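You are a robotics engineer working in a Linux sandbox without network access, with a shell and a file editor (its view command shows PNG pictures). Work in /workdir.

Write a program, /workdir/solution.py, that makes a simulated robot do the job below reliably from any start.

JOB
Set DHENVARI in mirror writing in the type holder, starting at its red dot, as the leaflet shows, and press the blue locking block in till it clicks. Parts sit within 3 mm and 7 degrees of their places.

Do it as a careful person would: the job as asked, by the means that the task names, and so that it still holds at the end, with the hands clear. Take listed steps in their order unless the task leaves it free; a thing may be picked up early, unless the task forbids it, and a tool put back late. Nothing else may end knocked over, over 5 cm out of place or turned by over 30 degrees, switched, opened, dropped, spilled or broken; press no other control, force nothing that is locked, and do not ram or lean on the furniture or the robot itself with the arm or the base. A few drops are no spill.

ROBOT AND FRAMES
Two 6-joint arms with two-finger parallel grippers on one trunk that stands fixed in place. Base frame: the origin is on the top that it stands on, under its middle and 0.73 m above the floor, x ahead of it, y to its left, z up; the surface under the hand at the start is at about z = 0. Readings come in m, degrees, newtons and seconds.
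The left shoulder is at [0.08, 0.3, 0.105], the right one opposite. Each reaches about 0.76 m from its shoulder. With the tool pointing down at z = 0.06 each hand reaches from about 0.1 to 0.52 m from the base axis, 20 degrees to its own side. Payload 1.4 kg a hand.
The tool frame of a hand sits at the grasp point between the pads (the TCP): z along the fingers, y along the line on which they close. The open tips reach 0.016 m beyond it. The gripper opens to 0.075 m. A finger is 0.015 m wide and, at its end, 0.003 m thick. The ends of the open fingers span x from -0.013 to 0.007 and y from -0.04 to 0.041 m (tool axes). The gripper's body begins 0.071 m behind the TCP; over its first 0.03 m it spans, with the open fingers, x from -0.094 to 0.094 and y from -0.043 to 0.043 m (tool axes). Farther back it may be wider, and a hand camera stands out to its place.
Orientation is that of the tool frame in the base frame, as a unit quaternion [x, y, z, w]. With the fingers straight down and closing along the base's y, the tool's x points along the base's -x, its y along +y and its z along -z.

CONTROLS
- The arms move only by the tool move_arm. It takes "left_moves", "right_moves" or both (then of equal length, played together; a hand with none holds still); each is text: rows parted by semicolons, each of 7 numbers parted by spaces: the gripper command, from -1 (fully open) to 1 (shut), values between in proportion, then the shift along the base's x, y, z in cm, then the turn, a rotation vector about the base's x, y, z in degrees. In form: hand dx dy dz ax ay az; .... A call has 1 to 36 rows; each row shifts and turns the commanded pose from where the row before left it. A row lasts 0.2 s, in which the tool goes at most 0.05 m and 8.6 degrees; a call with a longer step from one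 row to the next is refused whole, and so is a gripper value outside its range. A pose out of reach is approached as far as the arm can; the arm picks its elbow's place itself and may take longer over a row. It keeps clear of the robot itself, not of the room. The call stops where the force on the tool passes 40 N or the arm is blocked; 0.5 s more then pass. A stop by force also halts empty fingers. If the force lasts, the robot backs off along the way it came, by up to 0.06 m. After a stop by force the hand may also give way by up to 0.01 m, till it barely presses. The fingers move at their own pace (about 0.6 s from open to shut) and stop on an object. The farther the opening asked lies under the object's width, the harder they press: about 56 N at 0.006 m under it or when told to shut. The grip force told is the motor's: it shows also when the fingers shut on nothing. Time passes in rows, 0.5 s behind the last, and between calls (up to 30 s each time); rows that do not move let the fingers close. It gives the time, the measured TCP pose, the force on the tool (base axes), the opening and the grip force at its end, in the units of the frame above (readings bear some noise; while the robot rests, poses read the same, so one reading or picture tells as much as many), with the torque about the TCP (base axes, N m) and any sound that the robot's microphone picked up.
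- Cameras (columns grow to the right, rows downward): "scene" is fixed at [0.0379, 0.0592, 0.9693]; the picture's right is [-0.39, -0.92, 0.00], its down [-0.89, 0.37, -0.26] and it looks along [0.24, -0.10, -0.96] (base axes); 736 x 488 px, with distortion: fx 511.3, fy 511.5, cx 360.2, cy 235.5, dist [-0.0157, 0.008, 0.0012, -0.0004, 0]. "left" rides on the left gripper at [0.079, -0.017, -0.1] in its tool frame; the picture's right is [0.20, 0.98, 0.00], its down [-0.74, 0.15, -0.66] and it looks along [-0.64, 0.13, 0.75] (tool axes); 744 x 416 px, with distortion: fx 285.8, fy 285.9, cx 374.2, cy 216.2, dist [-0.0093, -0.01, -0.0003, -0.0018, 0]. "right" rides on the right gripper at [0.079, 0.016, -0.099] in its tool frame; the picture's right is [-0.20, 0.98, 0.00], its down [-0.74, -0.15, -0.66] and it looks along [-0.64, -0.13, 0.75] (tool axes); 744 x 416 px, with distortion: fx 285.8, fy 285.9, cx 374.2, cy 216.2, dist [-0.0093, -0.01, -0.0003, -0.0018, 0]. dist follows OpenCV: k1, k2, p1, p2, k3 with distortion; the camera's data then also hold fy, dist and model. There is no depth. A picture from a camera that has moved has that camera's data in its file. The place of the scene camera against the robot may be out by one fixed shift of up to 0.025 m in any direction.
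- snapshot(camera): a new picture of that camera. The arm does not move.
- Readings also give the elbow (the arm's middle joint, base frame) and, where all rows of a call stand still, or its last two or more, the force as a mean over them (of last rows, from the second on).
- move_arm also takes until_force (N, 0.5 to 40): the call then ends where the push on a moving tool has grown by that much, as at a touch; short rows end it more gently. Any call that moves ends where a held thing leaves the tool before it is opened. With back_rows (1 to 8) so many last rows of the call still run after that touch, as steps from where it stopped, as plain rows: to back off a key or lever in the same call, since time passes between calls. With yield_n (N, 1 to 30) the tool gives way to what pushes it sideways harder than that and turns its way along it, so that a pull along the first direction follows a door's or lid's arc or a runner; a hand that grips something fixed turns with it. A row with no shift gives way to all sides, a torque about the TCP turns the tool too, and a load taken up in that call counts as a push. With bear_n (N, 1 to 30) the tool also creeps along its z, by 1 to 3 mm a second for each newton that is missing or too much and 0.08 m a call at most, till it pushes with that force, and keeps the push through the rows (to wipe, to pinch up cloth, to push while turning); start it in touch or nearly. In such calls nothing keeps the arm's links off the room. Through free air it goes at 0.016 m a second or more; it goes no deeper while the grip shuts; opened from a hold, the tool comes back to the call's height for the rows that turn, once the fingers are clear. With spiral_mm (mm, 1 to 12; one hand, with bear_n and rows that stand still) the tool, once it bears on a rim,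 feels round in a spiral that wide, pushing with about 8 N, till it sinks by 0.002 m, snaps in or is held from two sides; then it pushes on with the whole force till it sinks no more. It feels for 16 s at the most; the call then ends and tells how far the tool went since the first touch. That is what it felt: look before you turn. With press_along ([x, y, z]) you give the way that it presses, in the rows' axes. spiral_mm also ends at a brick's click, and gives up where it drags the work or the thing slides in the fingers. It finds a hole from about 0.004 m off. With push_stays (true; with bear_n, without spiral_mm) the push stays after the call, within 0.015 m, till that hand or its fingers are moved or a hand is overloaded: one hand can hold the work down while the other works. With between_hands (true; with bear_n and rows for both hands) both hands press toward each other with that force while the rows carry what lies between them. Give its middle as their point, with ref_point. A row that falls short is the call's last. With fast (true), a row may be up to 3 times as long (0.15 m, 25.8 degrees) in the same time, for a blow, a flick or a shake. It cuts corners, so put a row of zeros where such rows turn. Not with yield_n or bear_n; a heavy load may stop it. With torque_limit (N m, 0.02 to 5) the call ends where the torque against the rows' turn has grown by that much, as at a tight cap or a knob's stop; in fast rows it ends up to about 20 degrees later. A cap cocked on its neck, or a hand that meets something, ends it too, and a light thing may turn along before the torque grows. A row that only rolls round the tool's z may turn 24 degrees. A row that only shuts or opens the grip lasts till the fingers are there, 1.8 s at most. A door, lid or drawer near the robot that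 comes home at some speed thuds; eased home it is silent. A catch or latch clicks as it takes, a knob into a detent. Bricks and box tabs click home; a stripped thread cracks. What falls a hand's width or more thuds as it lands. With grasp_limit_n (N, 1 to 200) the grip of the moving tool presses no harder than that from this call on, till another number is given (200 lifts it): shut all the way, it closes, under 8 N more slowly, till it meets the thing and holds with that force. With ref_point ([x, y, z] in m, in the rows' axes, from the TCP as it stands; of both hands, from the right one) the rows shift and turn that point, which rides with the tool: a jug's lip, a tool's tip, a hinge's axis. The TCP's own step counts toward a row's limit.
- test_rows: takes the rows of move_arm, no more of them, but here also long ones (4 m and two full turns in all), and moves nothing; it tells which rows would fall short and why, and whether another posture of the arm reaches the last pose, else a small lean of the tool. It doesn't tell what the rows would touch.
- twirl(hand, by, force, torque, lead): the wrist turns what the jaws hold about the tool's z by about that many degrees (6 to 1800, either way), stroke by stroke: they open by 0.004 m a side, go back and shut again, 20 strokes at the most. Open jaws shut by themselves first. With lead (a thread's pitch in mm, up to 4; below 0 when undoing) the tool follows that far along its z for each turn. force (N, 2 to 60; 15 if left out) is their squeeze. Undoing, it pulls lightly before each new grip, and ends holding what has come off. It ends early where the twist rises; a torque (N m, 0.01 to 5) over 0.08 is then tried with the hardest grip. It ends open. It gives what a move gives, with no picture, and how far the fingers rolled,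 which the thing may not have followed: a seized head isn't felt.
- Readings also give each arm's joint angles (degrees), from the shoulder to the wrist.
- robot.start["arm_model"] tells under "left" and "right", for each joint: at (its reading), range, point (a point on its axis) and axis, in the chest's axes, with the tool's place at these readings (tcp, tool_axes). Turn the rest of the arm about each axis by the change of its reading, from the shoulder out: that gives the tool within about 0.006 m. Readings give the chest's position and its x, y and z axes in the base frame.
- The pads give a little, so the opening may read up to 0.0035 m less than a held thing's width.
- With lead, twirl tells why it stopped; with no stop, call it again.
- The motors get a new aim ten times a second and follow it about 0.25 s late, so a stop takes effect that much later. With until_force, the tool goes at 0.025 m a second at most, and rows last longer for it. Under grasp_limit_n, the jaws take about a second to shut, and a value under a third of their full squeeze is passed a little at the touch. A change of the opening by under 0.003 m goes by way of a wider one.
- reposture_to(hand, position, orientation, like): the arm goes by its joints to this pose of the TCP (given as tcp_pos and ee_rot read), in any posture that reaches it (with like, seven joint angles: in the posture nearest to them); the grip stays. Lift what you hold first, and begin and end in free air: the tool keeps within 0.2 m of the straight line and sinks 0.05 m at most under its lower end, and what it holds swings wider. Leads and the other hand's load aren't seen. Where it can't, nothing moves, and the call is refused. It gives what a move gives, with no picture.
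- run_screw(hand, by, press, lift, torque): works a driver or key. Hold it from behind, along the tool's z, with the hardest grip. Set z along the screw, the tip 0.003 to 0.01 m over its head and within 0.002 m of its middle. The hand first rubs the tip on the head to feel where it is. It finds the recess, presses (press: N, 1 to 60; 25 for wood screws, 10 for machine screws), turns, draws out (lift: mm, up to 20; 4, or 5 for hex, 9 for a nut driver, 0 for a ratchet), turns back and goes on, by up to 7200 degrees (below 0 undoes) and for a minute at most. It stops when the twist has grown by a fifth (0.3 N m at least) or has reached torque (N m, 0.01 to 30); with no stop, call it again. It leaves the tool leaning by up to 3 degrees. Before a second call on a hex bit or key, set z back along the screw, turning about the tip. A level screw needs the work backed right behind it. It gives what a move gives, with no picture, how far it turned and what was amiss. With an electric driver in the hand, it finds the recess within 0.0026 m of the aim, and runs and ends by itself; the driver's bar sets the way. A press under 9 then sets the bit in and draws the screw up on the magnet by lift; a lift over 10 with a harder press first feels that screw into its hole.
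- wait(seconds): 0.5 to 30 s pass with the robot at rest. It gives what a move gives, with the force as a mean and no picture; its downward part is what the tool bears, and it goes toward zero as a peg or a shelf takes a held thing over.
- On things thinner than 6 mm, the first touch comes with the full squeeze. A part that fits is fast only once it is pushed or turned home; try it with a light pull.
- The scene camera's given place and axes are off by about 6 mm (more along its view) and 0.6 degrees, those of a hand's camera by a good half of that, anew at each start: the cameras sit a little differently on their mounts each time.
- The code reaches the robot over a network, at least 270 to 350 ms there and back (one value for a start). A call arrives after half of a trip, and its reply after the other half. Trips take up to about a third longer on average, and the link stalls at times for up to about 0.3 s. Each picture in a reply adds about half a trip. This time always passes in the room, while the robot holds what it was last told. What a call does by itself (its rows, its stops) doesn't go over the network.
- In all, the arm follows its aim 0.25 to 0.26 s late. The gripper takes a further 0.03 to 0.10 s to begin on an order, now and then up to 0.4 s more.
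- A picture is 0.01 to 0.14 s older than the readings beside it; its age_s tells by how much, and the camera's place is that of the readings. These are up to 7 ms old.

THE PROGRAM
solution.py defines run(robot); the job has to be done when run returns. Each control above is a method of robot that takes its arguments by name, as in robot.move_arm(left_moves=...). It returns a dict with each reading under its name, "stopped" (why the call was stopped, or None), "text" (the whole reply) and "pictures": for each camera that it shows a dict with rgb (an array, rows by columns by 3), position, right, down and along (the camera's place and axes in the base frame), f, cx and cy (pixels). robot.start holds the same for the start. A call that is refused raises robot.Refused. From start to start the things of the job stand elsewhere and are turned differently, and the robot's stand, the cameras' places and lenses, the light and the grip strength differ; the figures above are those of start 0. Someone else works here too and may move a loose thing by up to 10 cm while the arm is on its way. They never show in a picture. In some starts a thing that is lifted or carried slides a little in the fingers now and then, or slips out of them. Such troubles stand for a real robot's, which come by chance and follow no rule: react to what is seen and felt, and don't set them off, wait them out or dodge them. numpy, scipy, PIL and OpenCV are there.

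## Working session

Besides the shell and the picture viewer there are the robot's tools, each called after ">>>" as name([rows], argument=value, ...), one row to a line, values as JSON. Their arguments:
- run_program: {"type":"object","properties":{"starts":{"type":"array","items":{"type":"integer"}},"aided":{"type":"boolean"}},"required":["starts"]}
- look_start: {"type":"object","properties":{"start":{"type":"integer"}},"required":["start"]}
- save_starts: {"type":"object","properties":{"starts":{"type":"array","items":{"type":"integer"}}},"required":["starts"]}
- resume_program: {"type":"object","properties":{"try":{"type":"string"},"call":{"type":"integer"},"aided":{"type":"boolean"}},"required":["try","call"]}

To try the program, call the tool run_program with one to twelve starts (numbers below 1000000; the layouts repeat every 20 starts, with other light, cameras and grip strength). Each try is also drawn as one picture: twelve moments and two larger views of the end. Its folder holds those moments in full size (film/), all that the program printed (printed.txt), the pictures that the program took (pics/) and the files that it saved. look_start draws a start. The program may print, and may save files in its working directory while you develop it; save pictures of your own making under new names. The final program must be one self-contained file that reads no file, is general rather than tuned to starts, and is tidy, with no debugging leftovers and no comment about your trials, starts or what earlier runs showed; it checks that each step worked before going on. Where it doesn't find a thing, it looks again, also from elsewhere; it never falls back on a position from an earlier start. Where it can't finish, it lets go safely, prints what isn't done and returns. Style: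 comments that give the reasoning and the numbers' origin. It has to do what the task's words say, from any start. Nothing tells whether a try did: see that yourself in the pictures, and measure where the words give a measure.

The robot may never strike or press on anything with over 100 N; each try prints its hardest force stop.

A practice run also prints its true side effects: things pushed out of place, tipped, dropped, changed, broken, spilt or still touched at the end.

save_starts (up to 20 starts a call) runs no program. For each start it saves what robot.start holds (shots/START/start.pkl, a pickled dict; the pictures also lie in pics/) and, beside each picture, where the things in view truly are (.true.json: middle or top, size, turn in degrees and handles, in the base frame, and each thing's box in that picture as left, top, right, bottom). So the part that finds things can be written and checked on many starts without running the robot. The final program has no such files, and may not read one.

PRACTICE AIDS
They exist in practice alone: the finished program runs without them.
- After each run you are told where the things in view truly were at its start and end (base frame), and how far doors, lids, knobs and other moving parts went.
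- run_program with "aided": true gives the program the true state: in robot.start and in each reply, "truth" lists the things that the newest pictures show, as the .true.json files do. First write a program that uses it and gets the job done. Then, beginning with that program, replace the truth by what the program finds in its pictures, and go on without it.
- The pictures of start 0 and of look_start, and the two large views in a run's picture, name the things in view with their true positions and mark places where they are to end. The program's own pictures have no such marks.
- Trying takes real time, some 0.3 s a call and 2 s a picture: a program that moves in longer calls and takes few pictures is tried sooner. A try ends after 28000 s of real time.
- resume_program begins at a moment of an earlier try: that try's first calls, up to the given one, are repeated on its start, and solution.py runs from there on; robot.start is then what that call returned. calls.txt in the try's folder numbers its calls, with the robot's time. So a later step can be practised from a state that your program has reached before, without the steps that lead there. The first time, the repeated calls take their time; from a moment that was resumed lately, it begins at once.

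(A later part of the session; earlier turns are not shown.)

View /workdir/v/m0.png

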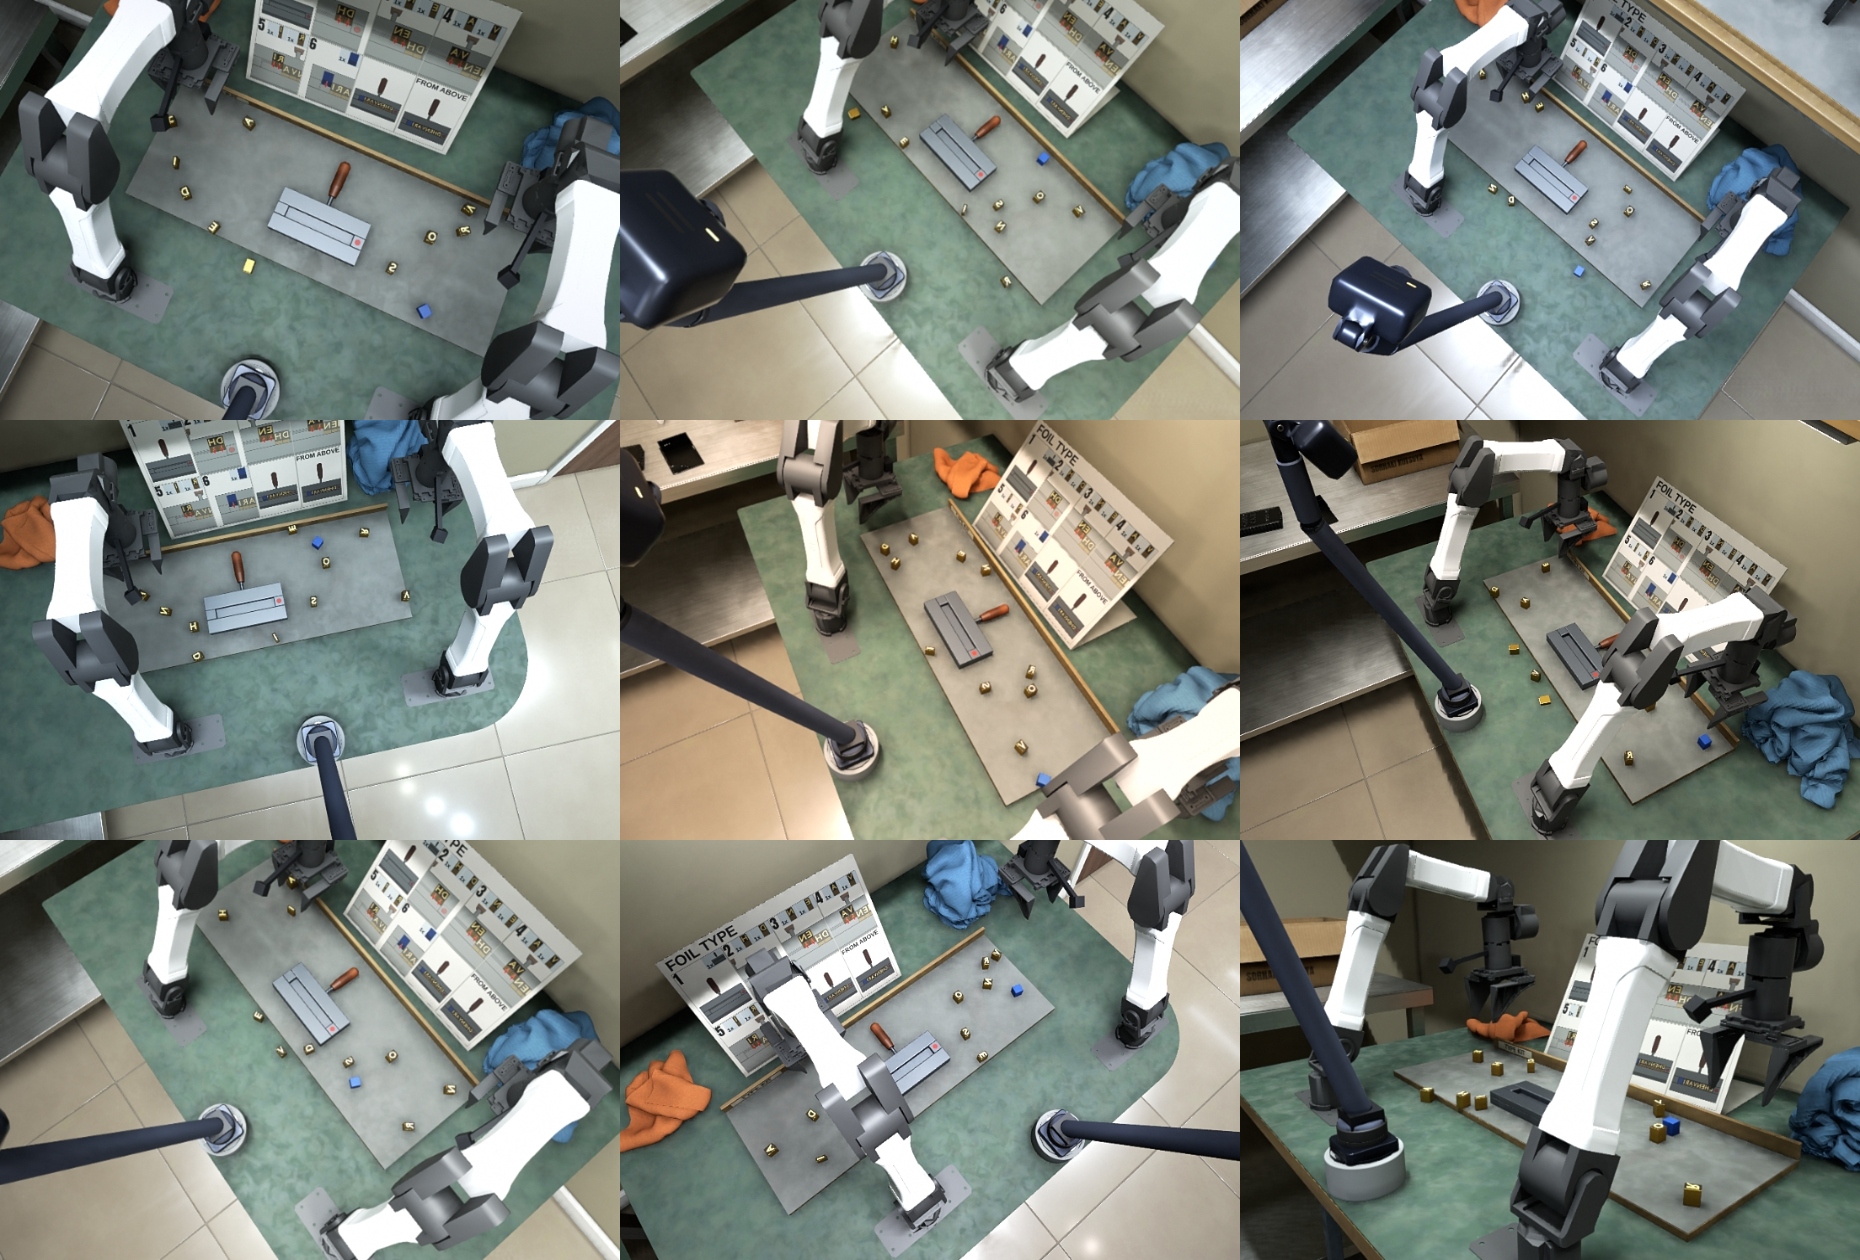

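View /workdir/v/m1.png

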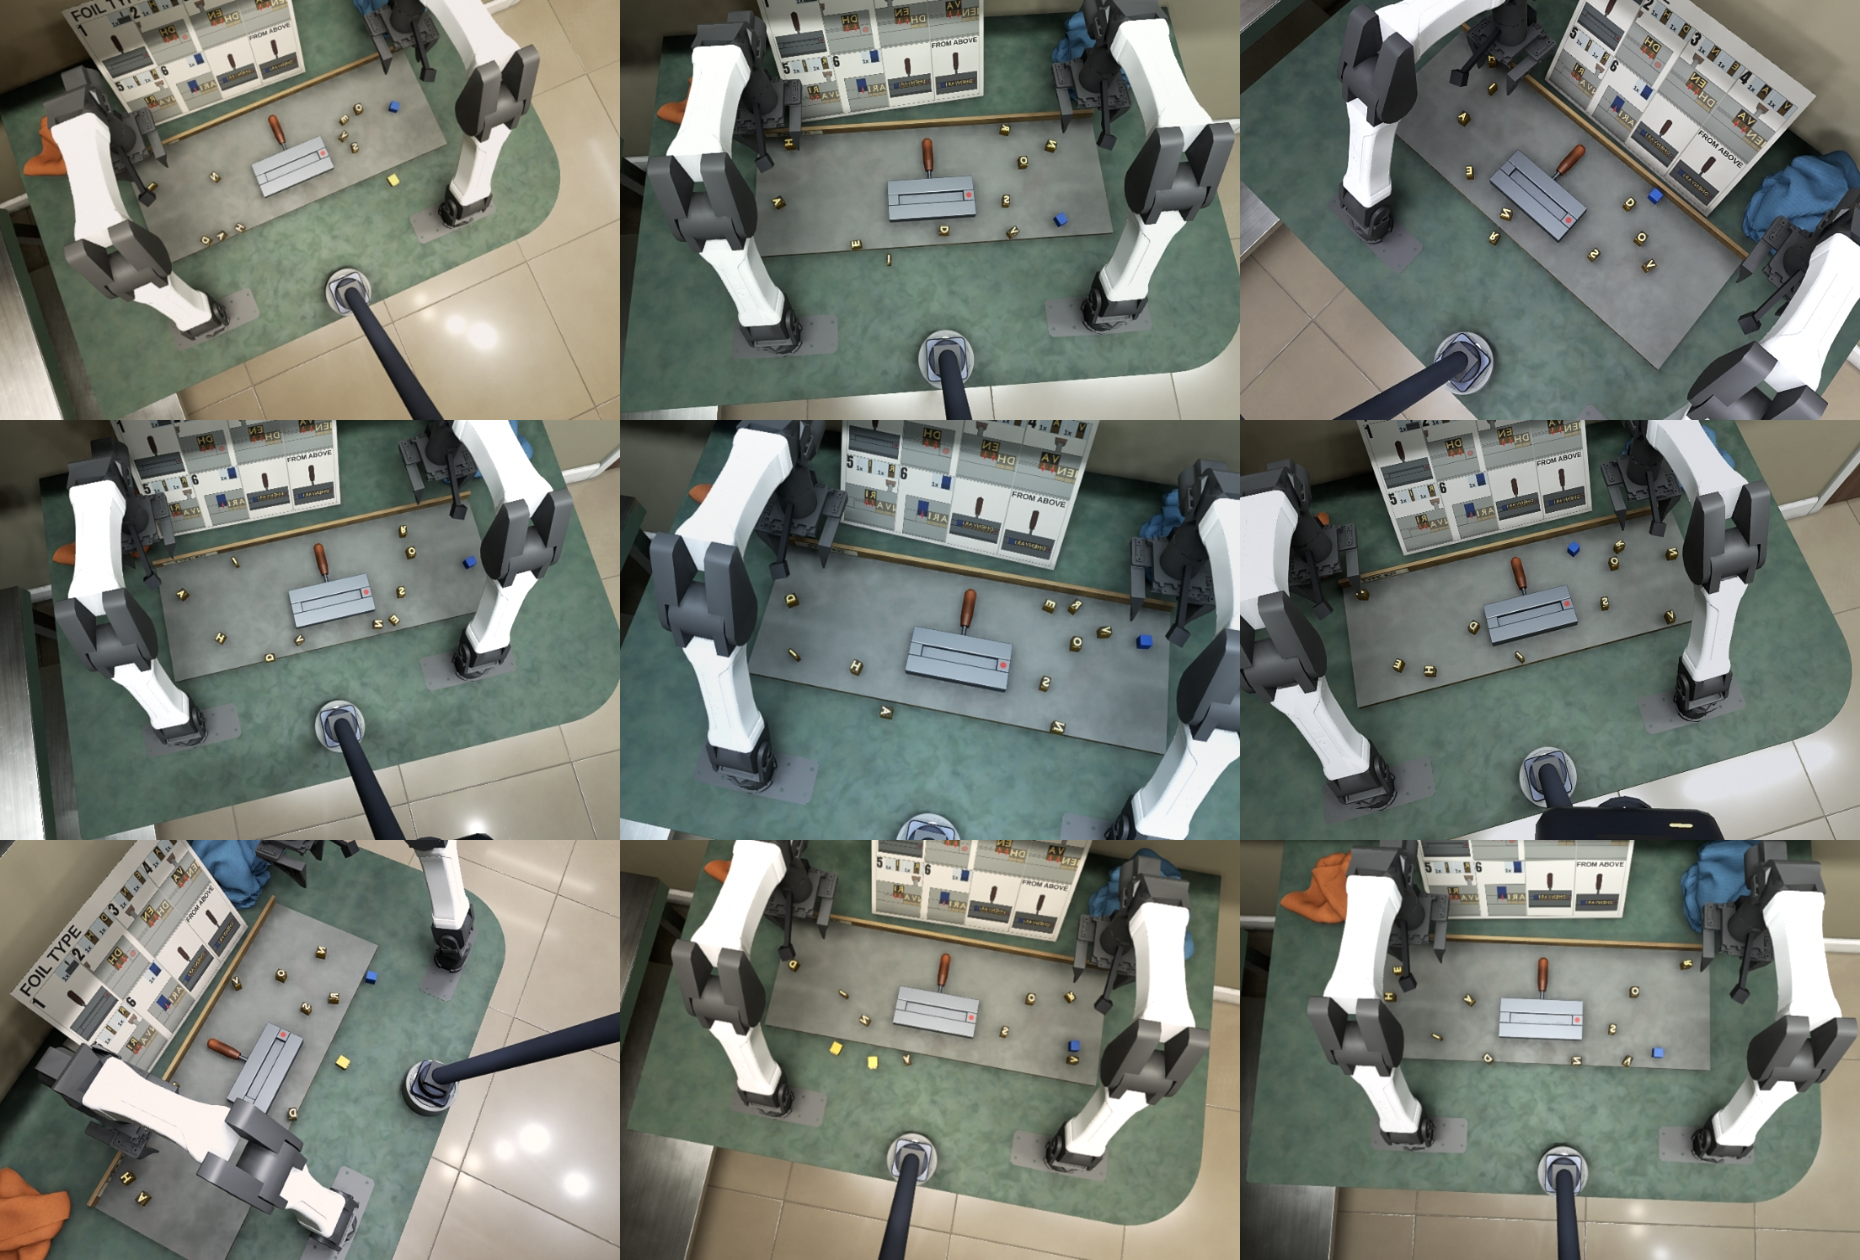

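```bash
cd /workdir; cat > solution.py <<'EOF'
import numpy as np, pickle, time
from scipy.spatial.transform import Rotation as Rot
LOG=[]
def down(yaw,tilt=0):
    return Rot.from_euler('z',yaw,degrees=True)*Rot.from_quat([0,1,0,0])*Rot.from_euler('y',tilt,degrees=True)
def run(robot):
    print([a for a in dir(robot) if not a.startswith('_')])
    st=robot.start
    cmd={h:[np.array(st[h+'_tcp_pos']),Rot.from_quat(st[h+'_ee_rot'])] for h in('left','right')}
    def go(h,p,R,g=-1,**kw):
        p=np.array(p,float)
        d=p-cmd[h][0]; rv=(R*cmd[h][1].inv()).as_rotvec(degrees=True)
        n=int(max(1,np.ceil(np.linalg.norm(d)/0.03),np.ceil(np.linalg.norm(rv)/8)))
        rows=';'.join(['%.3f '%g+' '.join('%.4f'%v for v in list(d*100/n)+list(rv/n))]*n)
        t=time.time()
        r=robot.move_arm(**{h+'_moves':rows},**kw)
        cmd[h]=[p,R]
        print(h,'cmd',p,'got',r[h+'_tcp_pos'],'roterr',np.round((Rot.from_quat(r[h+'_ee_rot'])*R.inv()).as_rotvec(degrees=True),2),r['stopped'],r['clock'],list(r['pictures']),'real %.1f'%(time.time()-t),r[h+'_joint angles'],r[h+'_wrist_force'])
        LOG.append({k:v for k,v in r.items()})
        return r
    r=go('right',[0.36,-0.1,0.12],down(0))
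    print(r['text']); print(r.keys())
    r=go('right',[0.36,0.0,0.12],down(0))
    r=go('right',[0.36,0.0,0.07],down(0))
    r=go('right',[0.33,0.0,0.07],down(90))
    r=go('right',[0.33,-0.04,0.06],down(90))
    r=go('right',[0.33,-0.04,0.06],down(90),g=0.4)
    r=go('right',[0.33,-0.04,0.06],down(90),g=1)
    t=time.time(); r=robot.snapshot(camera='right'); print(r.keys(),list(r['pictures']),time.time()-t)
    t=time.time(); r=robot.wait(seconds=0.5); print(r['text'],time.time()-t)
    r=go('right',[0.33,-0.04,0.13],down(0))
    r=go('right',[0.42,-0.06,0.15],down(0,-70))
    print(robot.test_rows(right_moves='-1 30 0 0 0 0 0')['text'])
    pickle.dump(LOG,open('log.pkl','wb'))
EOF
```

```text
(no output)
```

>>> run_program(starts=[0], aided=true)

```text
start 0: the program ran to its end; ended at 21 s after 12 calls; force stops 0; side effects: none; picture: runs/002_start0/film.png
truly, at the start (base frame, m): letter d slug middle [0.362, 0.147, 0.024], turned 37.0 degrees; letter h slug middle [0.418, 0.313, 0.024], turned 100.0 degrees; letter e slug middle [0.194, 0.063, 0.01], turned 145.0 degrees; letter n slug middle [0.349, -0.223, 0.024], turned -136.0 degrees; letter v slug middle [0.227, 0.14, 0.024], turned -51.0 degrees; letter a slug middle [0.425, 0.227, 0.024], turned -21.0 degrees; letter r slug middle [0.384, -0.281, 0.024], turned -158.0 degrees; letter i slug middle [0.199, -0.129, 0.012], turned -27.0 degrees; locking block middle [0.329, -0.153, 0.023], turned 34.0 degrees; letter o slug middle [0.368, -0.19, 0.024], turned -90.0 degrees; letter s slug middle [0.288, -0.145, 0.024], turned -96.0 degrees; blue t-shirt middle [0.605, -0.392, 0.044]; orange polishing cloth middle [0.566, 0.451, 0.021]; type kit board middle [0.343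, 0.005, 0.018], turned -90.0 degrees; type holder middle [0.348, 0.005, 0.023], turned -90.0 degrees; leaflet middle [0.609, -0.046, 0.133], turned -84.0 degrees
truly, at the end (base frame, m): letter d slug middle [0.362, 0.147, 0.024], turned 37.0 degrees; letter h slug middle [0.418, 0.313, 0.024], turned 100.0 degrees; letter e slug middle [0.194, 0.063, 0.01], turned 145.0 degrees; letter v slug middle [0.227, 0.14, 0.024], turned -51.0 degrees; letter a slug middle [0.425, 0.227, 0.024], turned -21.0 degrees; letter r slug middle [0.384, -0.281, 0.024], turned -158.0 degrees; letter i slug middle [0.199, -0.129, 0.012], turned -27.0 degrees; type kit board middle [0.343, 0.005, 0.018], turned -90.0 degrees; leaflet middle [0.609, -0.046, 0.133], turned -84.0 degrees; type holder middle [0.348, 0.005, 0.023], turned -90.0 degrees; orange polishing cloth middle [0.566, 0.451, 0.021]; blue t-shirt middle [0.605, -0.392, 0.044]
ght_tcp_pos', 'right_ee_rot', 'right_wrist_force', 'right_ft_torque', 'right_opening', 'right_gripper_force', 'right_joint angles', 'right_elbow', "right joints allow a turn about the tool's z of", 'chest position', 'chest axes', 'truth', 'pictures'])
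right cmd [0.36 0.   0.12] got [0.3661, -0.0284, 0.121] roterr [ 1.83 -1.6   0.11] None 3.6 [] real 1.6 [37.7, 39.1, 0.0, 52.8, 85.8, 89.6, 37.6] [-3.7, -4.7, -2.7]
right cmd [0.36 0.   0.07] got [0.3605, -0.0322, 0.0628] roterr [-0.11  1.03  0.11] None 4.8 [] real 1.5 [37.7, 39.5, 0.0, 65.8, 75.6, 89.5, 37.6] [8.6, 6.4, 0.8]
right cmd [0.33 0.   0.07] got [0.3298, -0.035, 0.0651] roterr [-0.32  0.81 -0.81] None 8.1 [] real 4.3 [48.6, 32.7, 0.0, 76.2, 72.0, 89.6, -40.6] [0.6, 1.5, 0.2]
right cmd [ 0.33 -0.04  0.06] got [0.3286, -0.0719, 0.0557] roterr [-0.08  0.57 -0.4 ] None 9.4 [] real 2.7 [45.2, 26.3, 0.0, 88.0, 66.3, 89.6, -44.4] [5.9, 7.2, 0.8]
right cmd [ 0.33 -0.04  0.06] got [0.3285, -0.0726, 0.0549] roterr [-0.08  0.57 -0.32] None 10.9 [] real 2.0 [45.1, 26.1, 0.0, 88.4, 66.0, 89.7, -44.6] [1.6, 3.5, 1.6]
right cmd [ 0.33 -0.04  0.06] got [0.3284, -0.0728, 0.0548] roterr [-0.16  0.65 -0.32] None 12.2 [] real 1.6 [45.1, 26.1, 0.0, 88.4, 66.0, 89.7, -44.6] [0.4, 1.7, -0.3]
dict_keys(['stopped', 'text', 'taken', 'truth', 'pictures']) ['right'] 1.9583930969238281
clock: 14.0
left_tcp_pos: [0.3975, 0.2946, 0.1124]
left_ee_rot: [-0.001, 1.0, -0.004, -0.006]
left_wrist_force: [-0.5, -0.1, -0.2]
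left_mean force: [-0.05, 0.04, 0.14]
left_ft_torque: [0.03, -0.02, 0.02]
left_opening: 0.0752
left_gripper_force: 0.1
left_joint angles: [0.6, 25.2, 0.0, 76.6, 78.9, 89.5, 0.7]
left_elbow: [0.1935, 0.298, 0.3455]
right_tcp_pos: [0.3285, -0.0728, 0.0548]
right_ee_rot: [-0.705, 0.709, 0.003, -0.005]
right_wrist_force: [1.3, 2.7, 0.3]
right_mean force: [1.52, 2.11, -0.12]
right_ft_torque: [0.01, 0.02, -0.02]
right_opening: 0.0001
right_gripper_force: 43.1
right_joint angles: [45.1, 26.1, 0.0, 88.4, 66.0, 89.7, -44.6]
right_elbow: [0.1569, -0.2035, 0.3427]
chest position: [-0.0, -0.0, 0.1051]
chest axes: [[1.0, 0.0, 0.0], [0.0, 1.0, 0.0], [0.0, 0.0, 1.0]] 1.901313066482544
right cmd [ 0.33 -0.04  0.13] got [0.3292, -0.0728, 0.1218] roterr [-0.23  0.57  0.46] None 17.4 [] real 5.0 [35.9, 26.6, 0.0, 72.4, 81.5, 89.8, 35.5] [5.6, 3.8, 0.8]
right cmd [ 0.42 -0.06  0.15] got [0.4204, -0.0922, 0.146] roterr [0.03 0.62 0.16] None 20.1 [] real 3.4 [43.3, -4.2, 0.0, 128.5, -7.0, 129.8, 18.3] [2.0, 3.6, 0.3]
every row is in reach
```

```bash
cd /workdir; ls runs/002_start0 runs/002_start0/*/; head -c 2500 runs/002_start0/printed.txt; cat runs/002_start0/calls.txt | cut -c1-300
```

```text
runs/002_start0:
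calls.txt
film
film.png
log.pkl
pics
printed.txt
solution.py

runs/002_start0/film/:
00_0s.png
01_0s.png
02_8s.png
03_8s.png
04_8s.png
05_14s.png
06_14s.png
07_20s.png
08_20s.png
09_20s.png
10_21s.png
11_21s.png

runs/002_start0/pics/:
000_left.json
000_left.png
000_right.json
000_right.png
000_scene.json
000_scene.png
009_right.json
009_right.png
['Refused', 'start']
right cmd [ 0.36 -0.1   0.12] got [0.3604, -0.1, 0.1188] roterr [0.8  0.11 0.  ] None 2.2 [] real 2.3 [29.8, 28.4, 0.0, 70.5, 80.8, 89.3, 29.8] [-6.5, -2.9, -3.2]
clock: 2.2
left_tcp_pos: [0.3975, 0.2946, 0.1124]
left_ee_rot: [-0.001, 1.0, -0.004, -0.006]
left_wrist_force: [0.3, 0.1, -0.2]
left_ft_torque: [0.01, 0.01, -0.01]
left_opening: 0.0752
left_gripper_force: 0.1
left_joint angles: [0.6, 25.2, 0.0, 76.6, 78.9, 89.5, 0.7]
left_elbow: [0.1935, 0.298, 0.3455]
right_tcp_pos: [0.3604, -0.1, 0.1188]
right_ee_rot: [0.0, 1.0, 0.007, -0.001]
right_wrist_force: [-6.5, -2.9, -3.2]
right_ft_torque: [0.1, -0.03, 0.07]
right_opening: 0.0748
right_gripper_force: 0.0
right_joint angles: [29.8, 28.4, 0.0, 70.5, 80.8, 89.3, 29.8]
right_elbow: [0.186, -0.2274, 0.338]
right joints allow a turn about the tool's z of: [90.0, -150.0]
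chest position: [-0.0, -0.0, 0.1051]
chest axes: [[1.0, 0.0, 0.0], [0.0, 1.0, 0.0], [0.0, 0.0, 1.0]]
dict_keys(['stopped', 'text', 'clock', 'left_tcp_pos', 'left_ee_rot', 'left_wrist_force', 'left_ft_torque', 'left_opening', 'left_gripper_force', 'left_joint angles', 'left_elbow', 'right_tcp_pos', 'right_ee_rot', 'right_wrist_force', 'right_ft_torque', 'right_opening', 'right_gripper_force', 'right_joint angles', 'right_elbow', "right joints allow a turn about the tool's z of", 'chest position', 'chest axes', 'truth', 'pictures'])
right cmd [0.36 0.   0.12] got [0.3661, -0.0284, 0.121] roterr [ 1.83 -1.6   0.11] None 3.6 [] real 1.6 [37.7, 39.1, 0.0, 52.8, 85.8, 89.6, 37.6] [-3.7, -4.7, -2.7]
right cmd [0.36 0.   0.07] got [0.3605, -0.0322, 0.0628] roterr [-0.11  1.03  0.11] None 4.8 [] real 1.5 [37.7, 39.5, 0.0, 65.8, 75.6, 89.5, 37.6] [8.6, 6.4, 0.8]
right cmd [0.33 0.   0.07] got [0.3298, -0.035, 0.0651] roterr [-0.32  0.81 -0.81] None 8.1 [] real 4.3 [48.6, 32.7, 0.0, 76.2, 72.0, 89.6, -40.6] [0.6, 1.5, 0.2]
right cmd [ 0.33 -0.04  0.06] got [0.3286, -0.0719, 0.0557] roterr [-0.08  0.57 -0.4 ] None 9.4 [] real 2.7 [45.2, 26.3, 0.0, 88.0, 66.3, 89.6, -44.4] [5.9, 7.2, 0.8]
right cmd [ 0.33 -0.04  0.06] got [0.3285, -0.0726, 0.0549] roterr [-0.08  0.57 -0.32] None 10.9 [] real 2.0 [45.1, 26.1, 0.0, 88.4, 66.0, 89.7, -44.6] [1.6, 3.5, 1.6]
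right cmd [ 0.33 -0.04  0.06] got [0.3284, -0.0728, 0.0548] roterr [-0.16  0.65 -0.32] None 12.2 [] real 1.6 [45.1, 26.1, 0.0, 88.4, 66.0, 89.7, -44.6] [0.4, 1.7, -0.3]
dict_keys(['stopped', 'text', 'taken', 'truth', 'pictures']) ['right'] 1.9583930969238281
clock: 14.0
left_tcp_pos: [01 2.2 s move_arm
2 3.6 s move_arm
3 4.8 s move_arm
4 8.1 s move_arm
5 9.4 s move_arm
6 10.9 s move_arm
7 12.2 s move_arm
8 12.5 s snapshot
9 14.0 s wait
10 17.4 s move_arm
11 20.1 s move_arm
12 20.4 s test_rows
```

View /workdir/runs/002_start0/film.png

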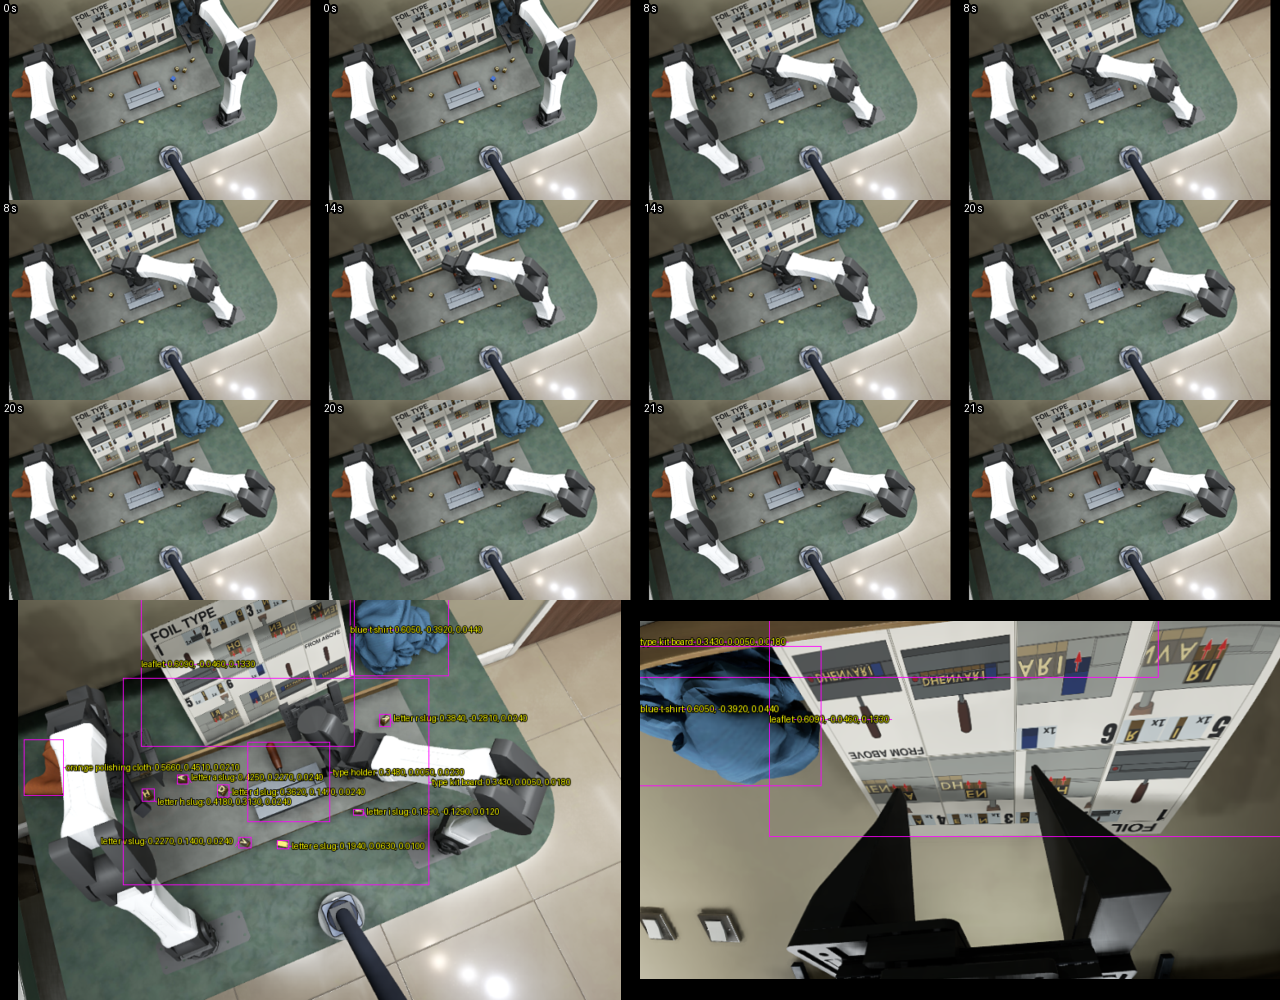

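```bash
cd /workdir; python -c "
import cv2
im=cv2.imread('runs/002_start0/pics/009_right.png')
cv2.imwrite('v/a.png',cv2.resize(im,None,fx=2,fy=2,interpolation=cv2.INTER_CUBIC))
"; cat runs/002_start0/pics/009_right.json
```

```text
{"position": [0.3134, -0.1518, 0.1546], "right": [-0.9784, 0.2065, 0.0086], "down": [0.162, 0.7407, 0.6521], "along": [0.1283, 0.6394, -0.7581], "f": 285.8, "cx": 374.2, "cy": 216.2, "fy": 285.9, "dist": [-0.0093, -0.01, -0.0003, -0.0018, 0], "model": "radial", "age_s": 0.051}
```

View /workdir/v/a.png

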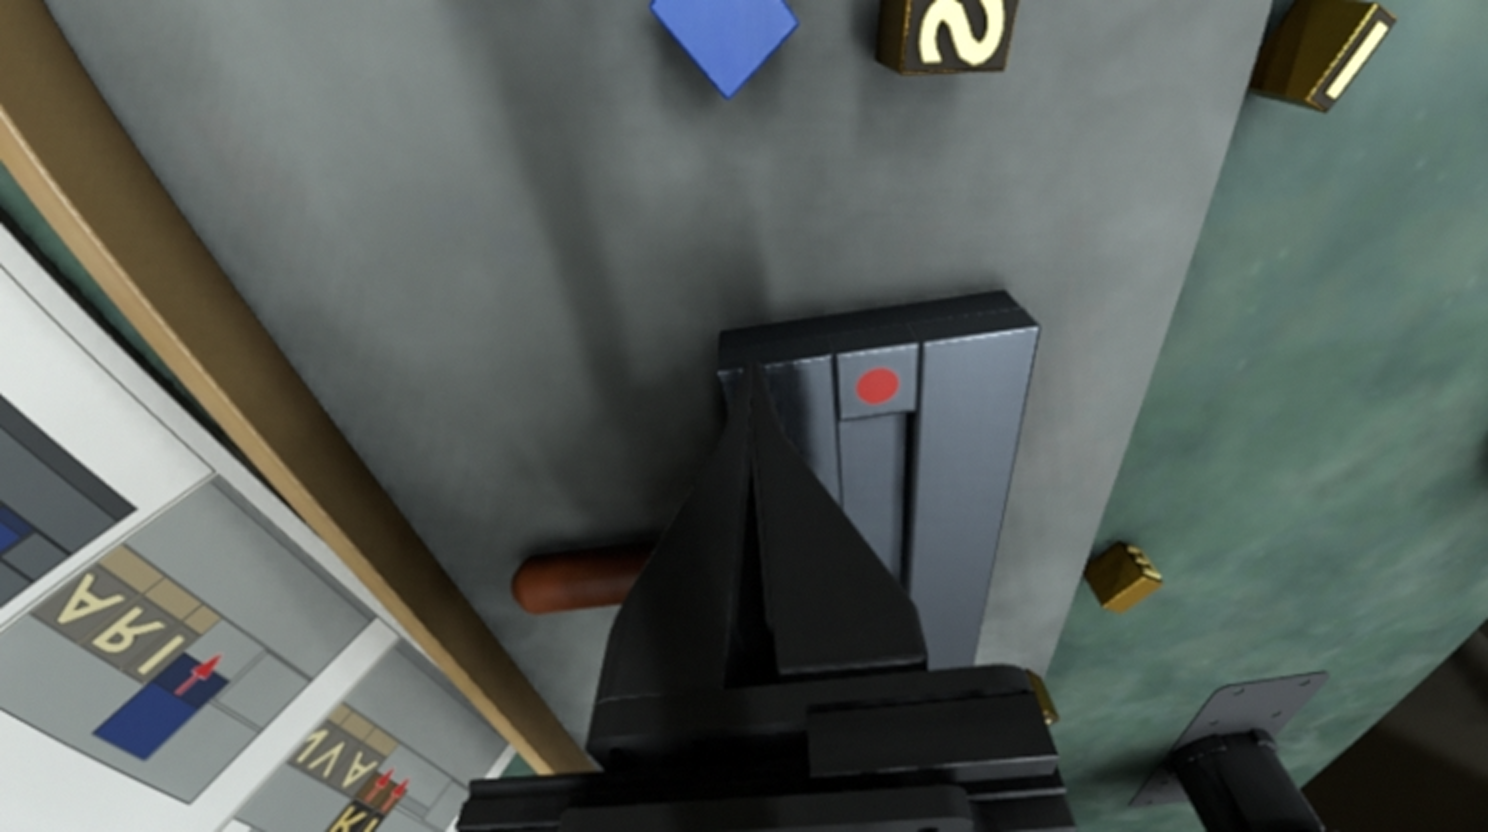

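```bash
cd /workdir; mkdir -p dev; cat > dev/kin0.py <<'EOF'
import numpy as np, pickle
from scipy.spatial.transform import Rotation as Rot
np.set_printoptions(precision=4,suppress=True,linewidth=170)
J=[0,1,3,4,5,6]
def fk(m,q,chest):
    R=np.eye(3);t=np.zeros(3)
    for j,a in zip(J,q):
        ax=np.array(m['axis'][j]);ax/=np.linalg.norm(ax);p=np.array(m['point'][j])
        Rj=Rot.from_rotvec(ax*np.radians(a-m['at'][j])).as_matrix()
        t=t+R@(p-Rj@p);R=R@Rj
    return R@np.array(m['tcp'])+t+chest, R@np.array(m['tool_axes']).T
st=pickle.load(open('shots/0/start.pkl','rb'))
L=pickle.load(open('runs/002_start0/log.pkl','rb'))
for r in L:
    q=np.array(r['right_joint angles'])[J]
    p,R=fk(st['arm_model']['right'],q,np.array(st['chest position']))
    print((p-r['right_tcp_pos'])*1000,(Rot.from_matrix(R)*Rot.from_quat(r['right_ee_rot']).inv()).as_rotvec(degrees=True), r["right joints allow a turn about the tool's z of"] if "right joints allow a turn about the tool's z of" in r else None)
print(L[0]['truth'])
for s in range(0,20,3):
    st=pickle.load(open(f'shots/{s}/start.pkl','rb'))
    for h in('left','right'):
        m=st['arm_model'][h]
        R=np.array(m['tool_axes']).T; c=st['pictures'][h]
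        print(s,h,R.T@(c['position']-st[h+'_tcp_pos']),R.T@c['along'],R.T@c['right'],c['f'],c['cx'],c['cy'],c['dist'])
    print(m['point'][0],st['chest position'],R.T@(np.array(m['point'][6])-m['tcp']),R.T@np.array(m['axis'][6]))
EOF
python dev/kin0.py | cut -c1-400
```

```text
[ 0.1146 -0.3473 -0.295 ] [-0.0469 -0.0282  0.0052] [90.0, -150.0]
[-0.2743  0.1777 -0.4712] [-0.1124  0.0262 -0.0043] [80.0, -10.0]
[-0.1515  0.1101 -0.2219] [-0.0404 -0.0146 -0.0146] [80.0, -160.0]
[-0.0912 -0.5765 -0.3491] [-0.0931  0.0792  0.0112] [160.0, -70.0]
[-0.2382  0.1374 -0.2041] [-0.0661  0.136   0.0066] [170.0, -70.0]
[ 0.2173 -0.241   0.129 ] [-0.0639 -0.0055  0.0267] [170.0, -70.0]
[ 0.3173 -0.041   0.229 ] [ 0.0169 -0.0868  0.0264] [170.0, -70.0]
[0.3547 0.1896 0.4231] [ 0.0987 -0.0511 -0.0561] [80.0, -160.0]
[0.0303 0.1349 0.2951] [-0.0125  0.0142 -0.0175] [100.0, -140.0]
[{'name': 'letter d slug', 'centre': [0.362, 0.147, 0.024], 'size': [0.015, 0.02, 0.024], 'yaw': 37.0, 'tilt': 0, 'foot_top_z': [0.012, 0.036]}, {'name': 'letter h slug', 'centre': [0.418, 0.313, 0.024], 'size': [0.015, 0.02, 0.024], 'yaw': 100.0, 'tilt': 0, 'foot_top_z': [0.012, 0.036]}, {'name': 'letter e slug', 'centre': [0.194, 0.063, 0.01], 'size': [0.013, 0.02, 0.024], 'yaw': 145.0, 'tilt': 
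0 left [ 0.0786 -0.0166 -0.0988] [-0.6439  0.1333  0.7535] [0.2038 0.9791 0.0009] 285.8 374.2 216.2 [-0.0093 -0.01   -0.0003 -0.0018  0.    ]
0 right [ 0.0782  0.0165 -0.0994] [-0.6442 -0.1333  0.7531] [-0.202   0.9794  0.0007] 285.8 374.2 216.2 [-0.0093 -0.01   -0.0003 -0.0018  0.    ]
[0.06, -0.3, -0.0409] [-0.0, -0.0, 0.1051] [-0.044 -0.    -0.131] [-0.0001  0.      0.9999]
3 left [ 0.0788 -0.0162 -0.0987] [-0.6429  0.1329  0.7543] [0.2025 0.9793 0.    ] 285.8 374.2 216.2 [-0.0093 -0.01   -0.0003 -0.0018  0.    ]
3 right [ 0.0782  0.0171 -0.0992] [-0.6428 -0.1333  0.7544] [-0.2032  0.9792 -0.0001] 285.8 374.2 216.2 [-0.0093 -0.01   -0.0003 -0.0018  0.    ]
[0.06, -0.3, -0.0409] [-0.0001, 0.0001, 0.1048] [-0.044 -0.    -0.131] [-0.      0.      1.0001]
6 left [ 0.0792 -0.0162 -0.0989] [-0.6431  0.1332  0.7541] [0.2035 0.9791 0.0007] 285.8 374.2 216.2 [-0.0093 -0.01   -0.0003 -0.0018  0.    ]
6 right [ 0.0796  0.0162 -0.0996] [-0.643  -0.1336  0.7541] [-0.2025  0.9794  0.0008] 285.8 374.2 216.2 [-0.0093 -0.01   -0.0003 -0.0018  0.    ]
[0.06, -0.3, -0.0409] [0.0001, -0.0, 0.1048] [-0.044   0.0001 -0.1309] [ 0. -0.  1.]
9 left [ 0.0786 -0.0162 -0.0987] [-0.643   0.1342  0.7541] [ 0.2035  0.9791 -0.0009] 285.8 374.2 216.2 [-0.0093 -0.01   -0.0003 -0.0018  0.    ]
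9 right [ 0.0785  0.0168 -0.0991] [-0.6431 -0.1326  0.7542] [-0.2027  0.9792 -0.0007] 285.8 374.2 216.2 [-0.0093 -0.01   -0.0003 -0.0018  0.    ]
[0.06, -0.3, -0.0409] [0.0003, 0.0001, 0.1048] [-0.0439  0.     -0.131 ] [ 0. -0.  1.]
12 left [ 0.0791 -0.0167 -0.0991] [-0.6441  0.1343  0.7532] [0.2042 0.979  0.    ] 285.8 374.2 216.2 [-0.0093 -0.01   -0.0003 -0.0018  0.    ]
12 right [ 0.0792  0.0157 -0.0995] [-0.6443 -0.1323  0.7534] [-0.2017  0.9795 -0.0005] 285.8 374.2 216.2 [-0.0093 -0.01   -0.0003 -0.0018  0.    ]
[0.06, -0.3, -0.0409] [0.0001, 0.0002, 0.1051] [-0.044  -0.0001 -0.1311] [-0.0001  0.      1.    ]
15 left [ 0.0794 -0.0164 -0.0991] [-0.6429  0.1338  0.7542] [ 0.2029  0.9792 -0.0008] 285.8 374.2 216.2 [-0.0093 -0.01   -0.0003 -0.0018  0.    ]
15 right [ 0.0795  0.0164 -0.0993] [-0.643  -0.1323  0.7543] [-0.2025  0.9793 -0.0008] 285.8 374.2 216.2 [-0.0093 -0.01   -0.0003 -0.0018  0.    ]
[0.06, -0.3, -0.0409] [-0.0001, 0.0, 0.1051] [-0.044 -0.    -0.131] [-0.      0.      1.0001]
18 left [ 0.0793 -0.0159 -0.0991] [-0.6417  0.1343  0.7551] [ 0.2031  0.9792 -0.0013] 285.8 374.2 216.2 [-0.0093 -0.01   -0.0003 -0.0018  0.    ]
18 right [ 0.0795  0.017  -0.0993] [-0.6417 -0.1317  0.7555] [-0.2021  0.9794 -0.001 ] 285.8 374.2 216.2 [-0.0093 -0.01   -0.0003 -0.0018  0.    ]
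[0.06, -0.3, -0.0409] [0.0001, -0.0, 0.105] [-0.044 -0.    -0.131] [ 0.     -0.0001  0.9999]
```

```bash
cd /workdir; cat > dev/base.py <<'EOF'
import numpy as np, pickle, time, cv2
from scipy.spatial.transform import Rotation as Rot
np.set_printoptions(precision=4,suppress=True,linewidth=170)
JI=[0,1,3,4,5,6]
def rot(v):
    return cv2.Rodrigues(np.asarray(v,float))[0]
def rvec(R):
    return Rot.from_matrix(R).as_rotvec()
def down(yaw,tilt=0,side=0):
    return rot([0,0,np.radians(yaw)])@np.diag([-1.,1,-1])@rot([0,np.radians(tilt),0])@rot([np.radians(side),0,0])
class Kin:
    def __init__(s,st,h):
        m=st['arm_model'][h]; c=np.array(st['chest position'])
        s.ax=np.array(m['axis'])[JI]; s.ax/=np.linalg.norm(s.ax,axis=1)[:,None]
        s.pt=np.array(m['point'])[JI]+c; s.q0=np.radians(m['at'])[JI]; s.rng=np.radians(m['range'])[JI]
        s.p0=np.array(m['tcp'])+c; s.R0=Rot.from_matrix(np.array(m['tool_axes']).T).as_matrix()
    def fk(s,q,jac=False):
        R=np.eye(3);t=np.zeros(3);A=[];P=[]
        for ax,p,a in zip(s.ax,s.pt,q-s.q0):
            A.append(R@ax);P.append(R@p+t)
            Rj=rot(ax*a); t=t+R@(p-Rj@p);R=R@Rj
        p=R@s.p0+t;R=R@s.R0
        if not jac: return p,R
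        A=np.array(A);P=np.array(P)
        return p,R,np.vstack([np.cross(A,p-P).T,A.T]),P
    def ik(s,p,R,q=None):
        if q is None:
            q=np.radians([0,25,77,78,90,0.])
            w=p+R@[-0.044,0,-0.166]-s.pt[0]; az=np.arctan2(w[1],w[0])
            q[0]=az*s.ax[0][2]
            Rr=s.fk(q)[1]; x=Rr.T@R[:,0]; q[5]=np.arctan2(x[1],x[0])*(s.ax[5]@s.R0[:,2])
        q=q.copy()
        for i in range(30):
            pp,RR,J,_=s.fk(q,True)
            e=np.r_[p-pp,rvec(R@RR.T)]
            if np.abs(e).max()<1e-6: return q
            d=np.linalg.solve(J.T@J+1e-7*np.eye(6),J.T@e)
            q+=d*min(1,0.4/np.abs(d).max())
        return None
    def margin(s,q):
        if q is None: return -99
        return np.degrees(min((q-s.rng[:,0]).min(),(s.rng[:,1]-q).min(),q[2]-np.radians(25)))
class Bot:
    def __init__(s,robot):
        s.r=robot; st=robot.start; s.last=st; s.log=[]
        s.k={h:Kin(st,h) for h in('left','right')}
        s.q={h:s.k[h].ik(np.array(st[h+'_tcp_pos']),Rot.from_quat(st[h+'_ee_rot']).as_matrix()) for h in s.k}
        s.g={h:-1 for h in s.k}
    def rows(s,h,qs):
        out=[];p,R=s.k[h].fk(s.q[h])
        for q in qs:
            p2,R2=s.k[h].fk(q); out.append(np.r_[s.g[h],(p2-p)*100,np.degrees(rvec(R2@R.T))]);p,R=p2,R2
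        return np.array(out)
    def goq(s,tg,lim=(4.5,8.2),hold=0,**kw):
        n=1
        while True:
            rows={h:s.rows(h,[s.q[h]+(q-s.q[h])*(i+1)/n for i in range(n)]) for h,q in tg.items()}
            if all(np.linalg.norm(r[:,1:4],axis=1).max()<lim[0] and np.linalg.norm(r[:,4:],axis=1).max()<lim[1] for r in rows.values()): break
            n+=1
        for h in rows:
            rows[h]=np.vstack([rows[h]]+[np.r_[s.g[h],np.zeros(6)]]*hold)
        r=s.r.move_arm(**{h+'_moves':';'.join(' '.join('%.4f'%v for v in x) for x in rw) for h,rw in rows.items()},**kw)
        s.q.update(tg); s.last=r
        s.log.append(('move',{h:s.q[h].copy() for h in s.q},dict(r),kw))
        return r
    def snap(s,c):
        r=s.r.snapshot(camera=c); s.log.append(('snap',c,dict(r),dict(s.last)));return r
    def err(s,h):
        p,R=s.k[h].fk(s.q[h]);r=s.last
        return (r[h+'_tcp_pos']-p)*1000,np.degrees(rvec(Rot.from_quat(r[h+'_ee_rot']).as_matrix()@R.T))
EOF
cat > dev/e1.py <<'EOF'
def run(robot):
    b=Bot(robot); rng=np.random.default_rng(1); t0=time.time()
    T={t['name']:t for t in robot.start['truth']}
    hy=T['type kit board']['centre'][1]
    def sample(h,ylo,yhi):
        while True:
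            p=np.array([rng.uniform(0.19,0.42),rng.uniform(ylo,yhi),rng.uniform(0.075,0.13)])
            R=down(rng.uniform(-180,180),rng.choice([0,0,0,rng.uniform(-25,15)]),rng.choice([0,0,0,rng.uniform(-10,10)]))
            q=b.k[h].ik(p,R)
            if b.k[h].margin(q)>3 and np.abs(q-b.q[h]).max()<2.2: return q
    for i in range(20):
        if i<10: tg={'right':sample('right',-0.12,0.06),'left':sample('left',0.33,0.40)}
        else: tg={'right':sample('right',-0.36,-0.3),'left':sample('left',-0.02,0.2)}
        if i==10: b.goq({'right':tg['right']})
        r=b.goq(tg,lim=(7,16),fast=True,hold=1)
        print(i,r['clock'],r['stopped'],*b.err('left'),*b.err('right'))
        b.snap('left');b.snap('right')
    print('real',time.time()-t0)
    pickle.dump((robot.start,b.log),open('log.pkl','wb'))
EOF
cat dev/base.py dev/e1.py > solution.py
```

```text
(no output)
```

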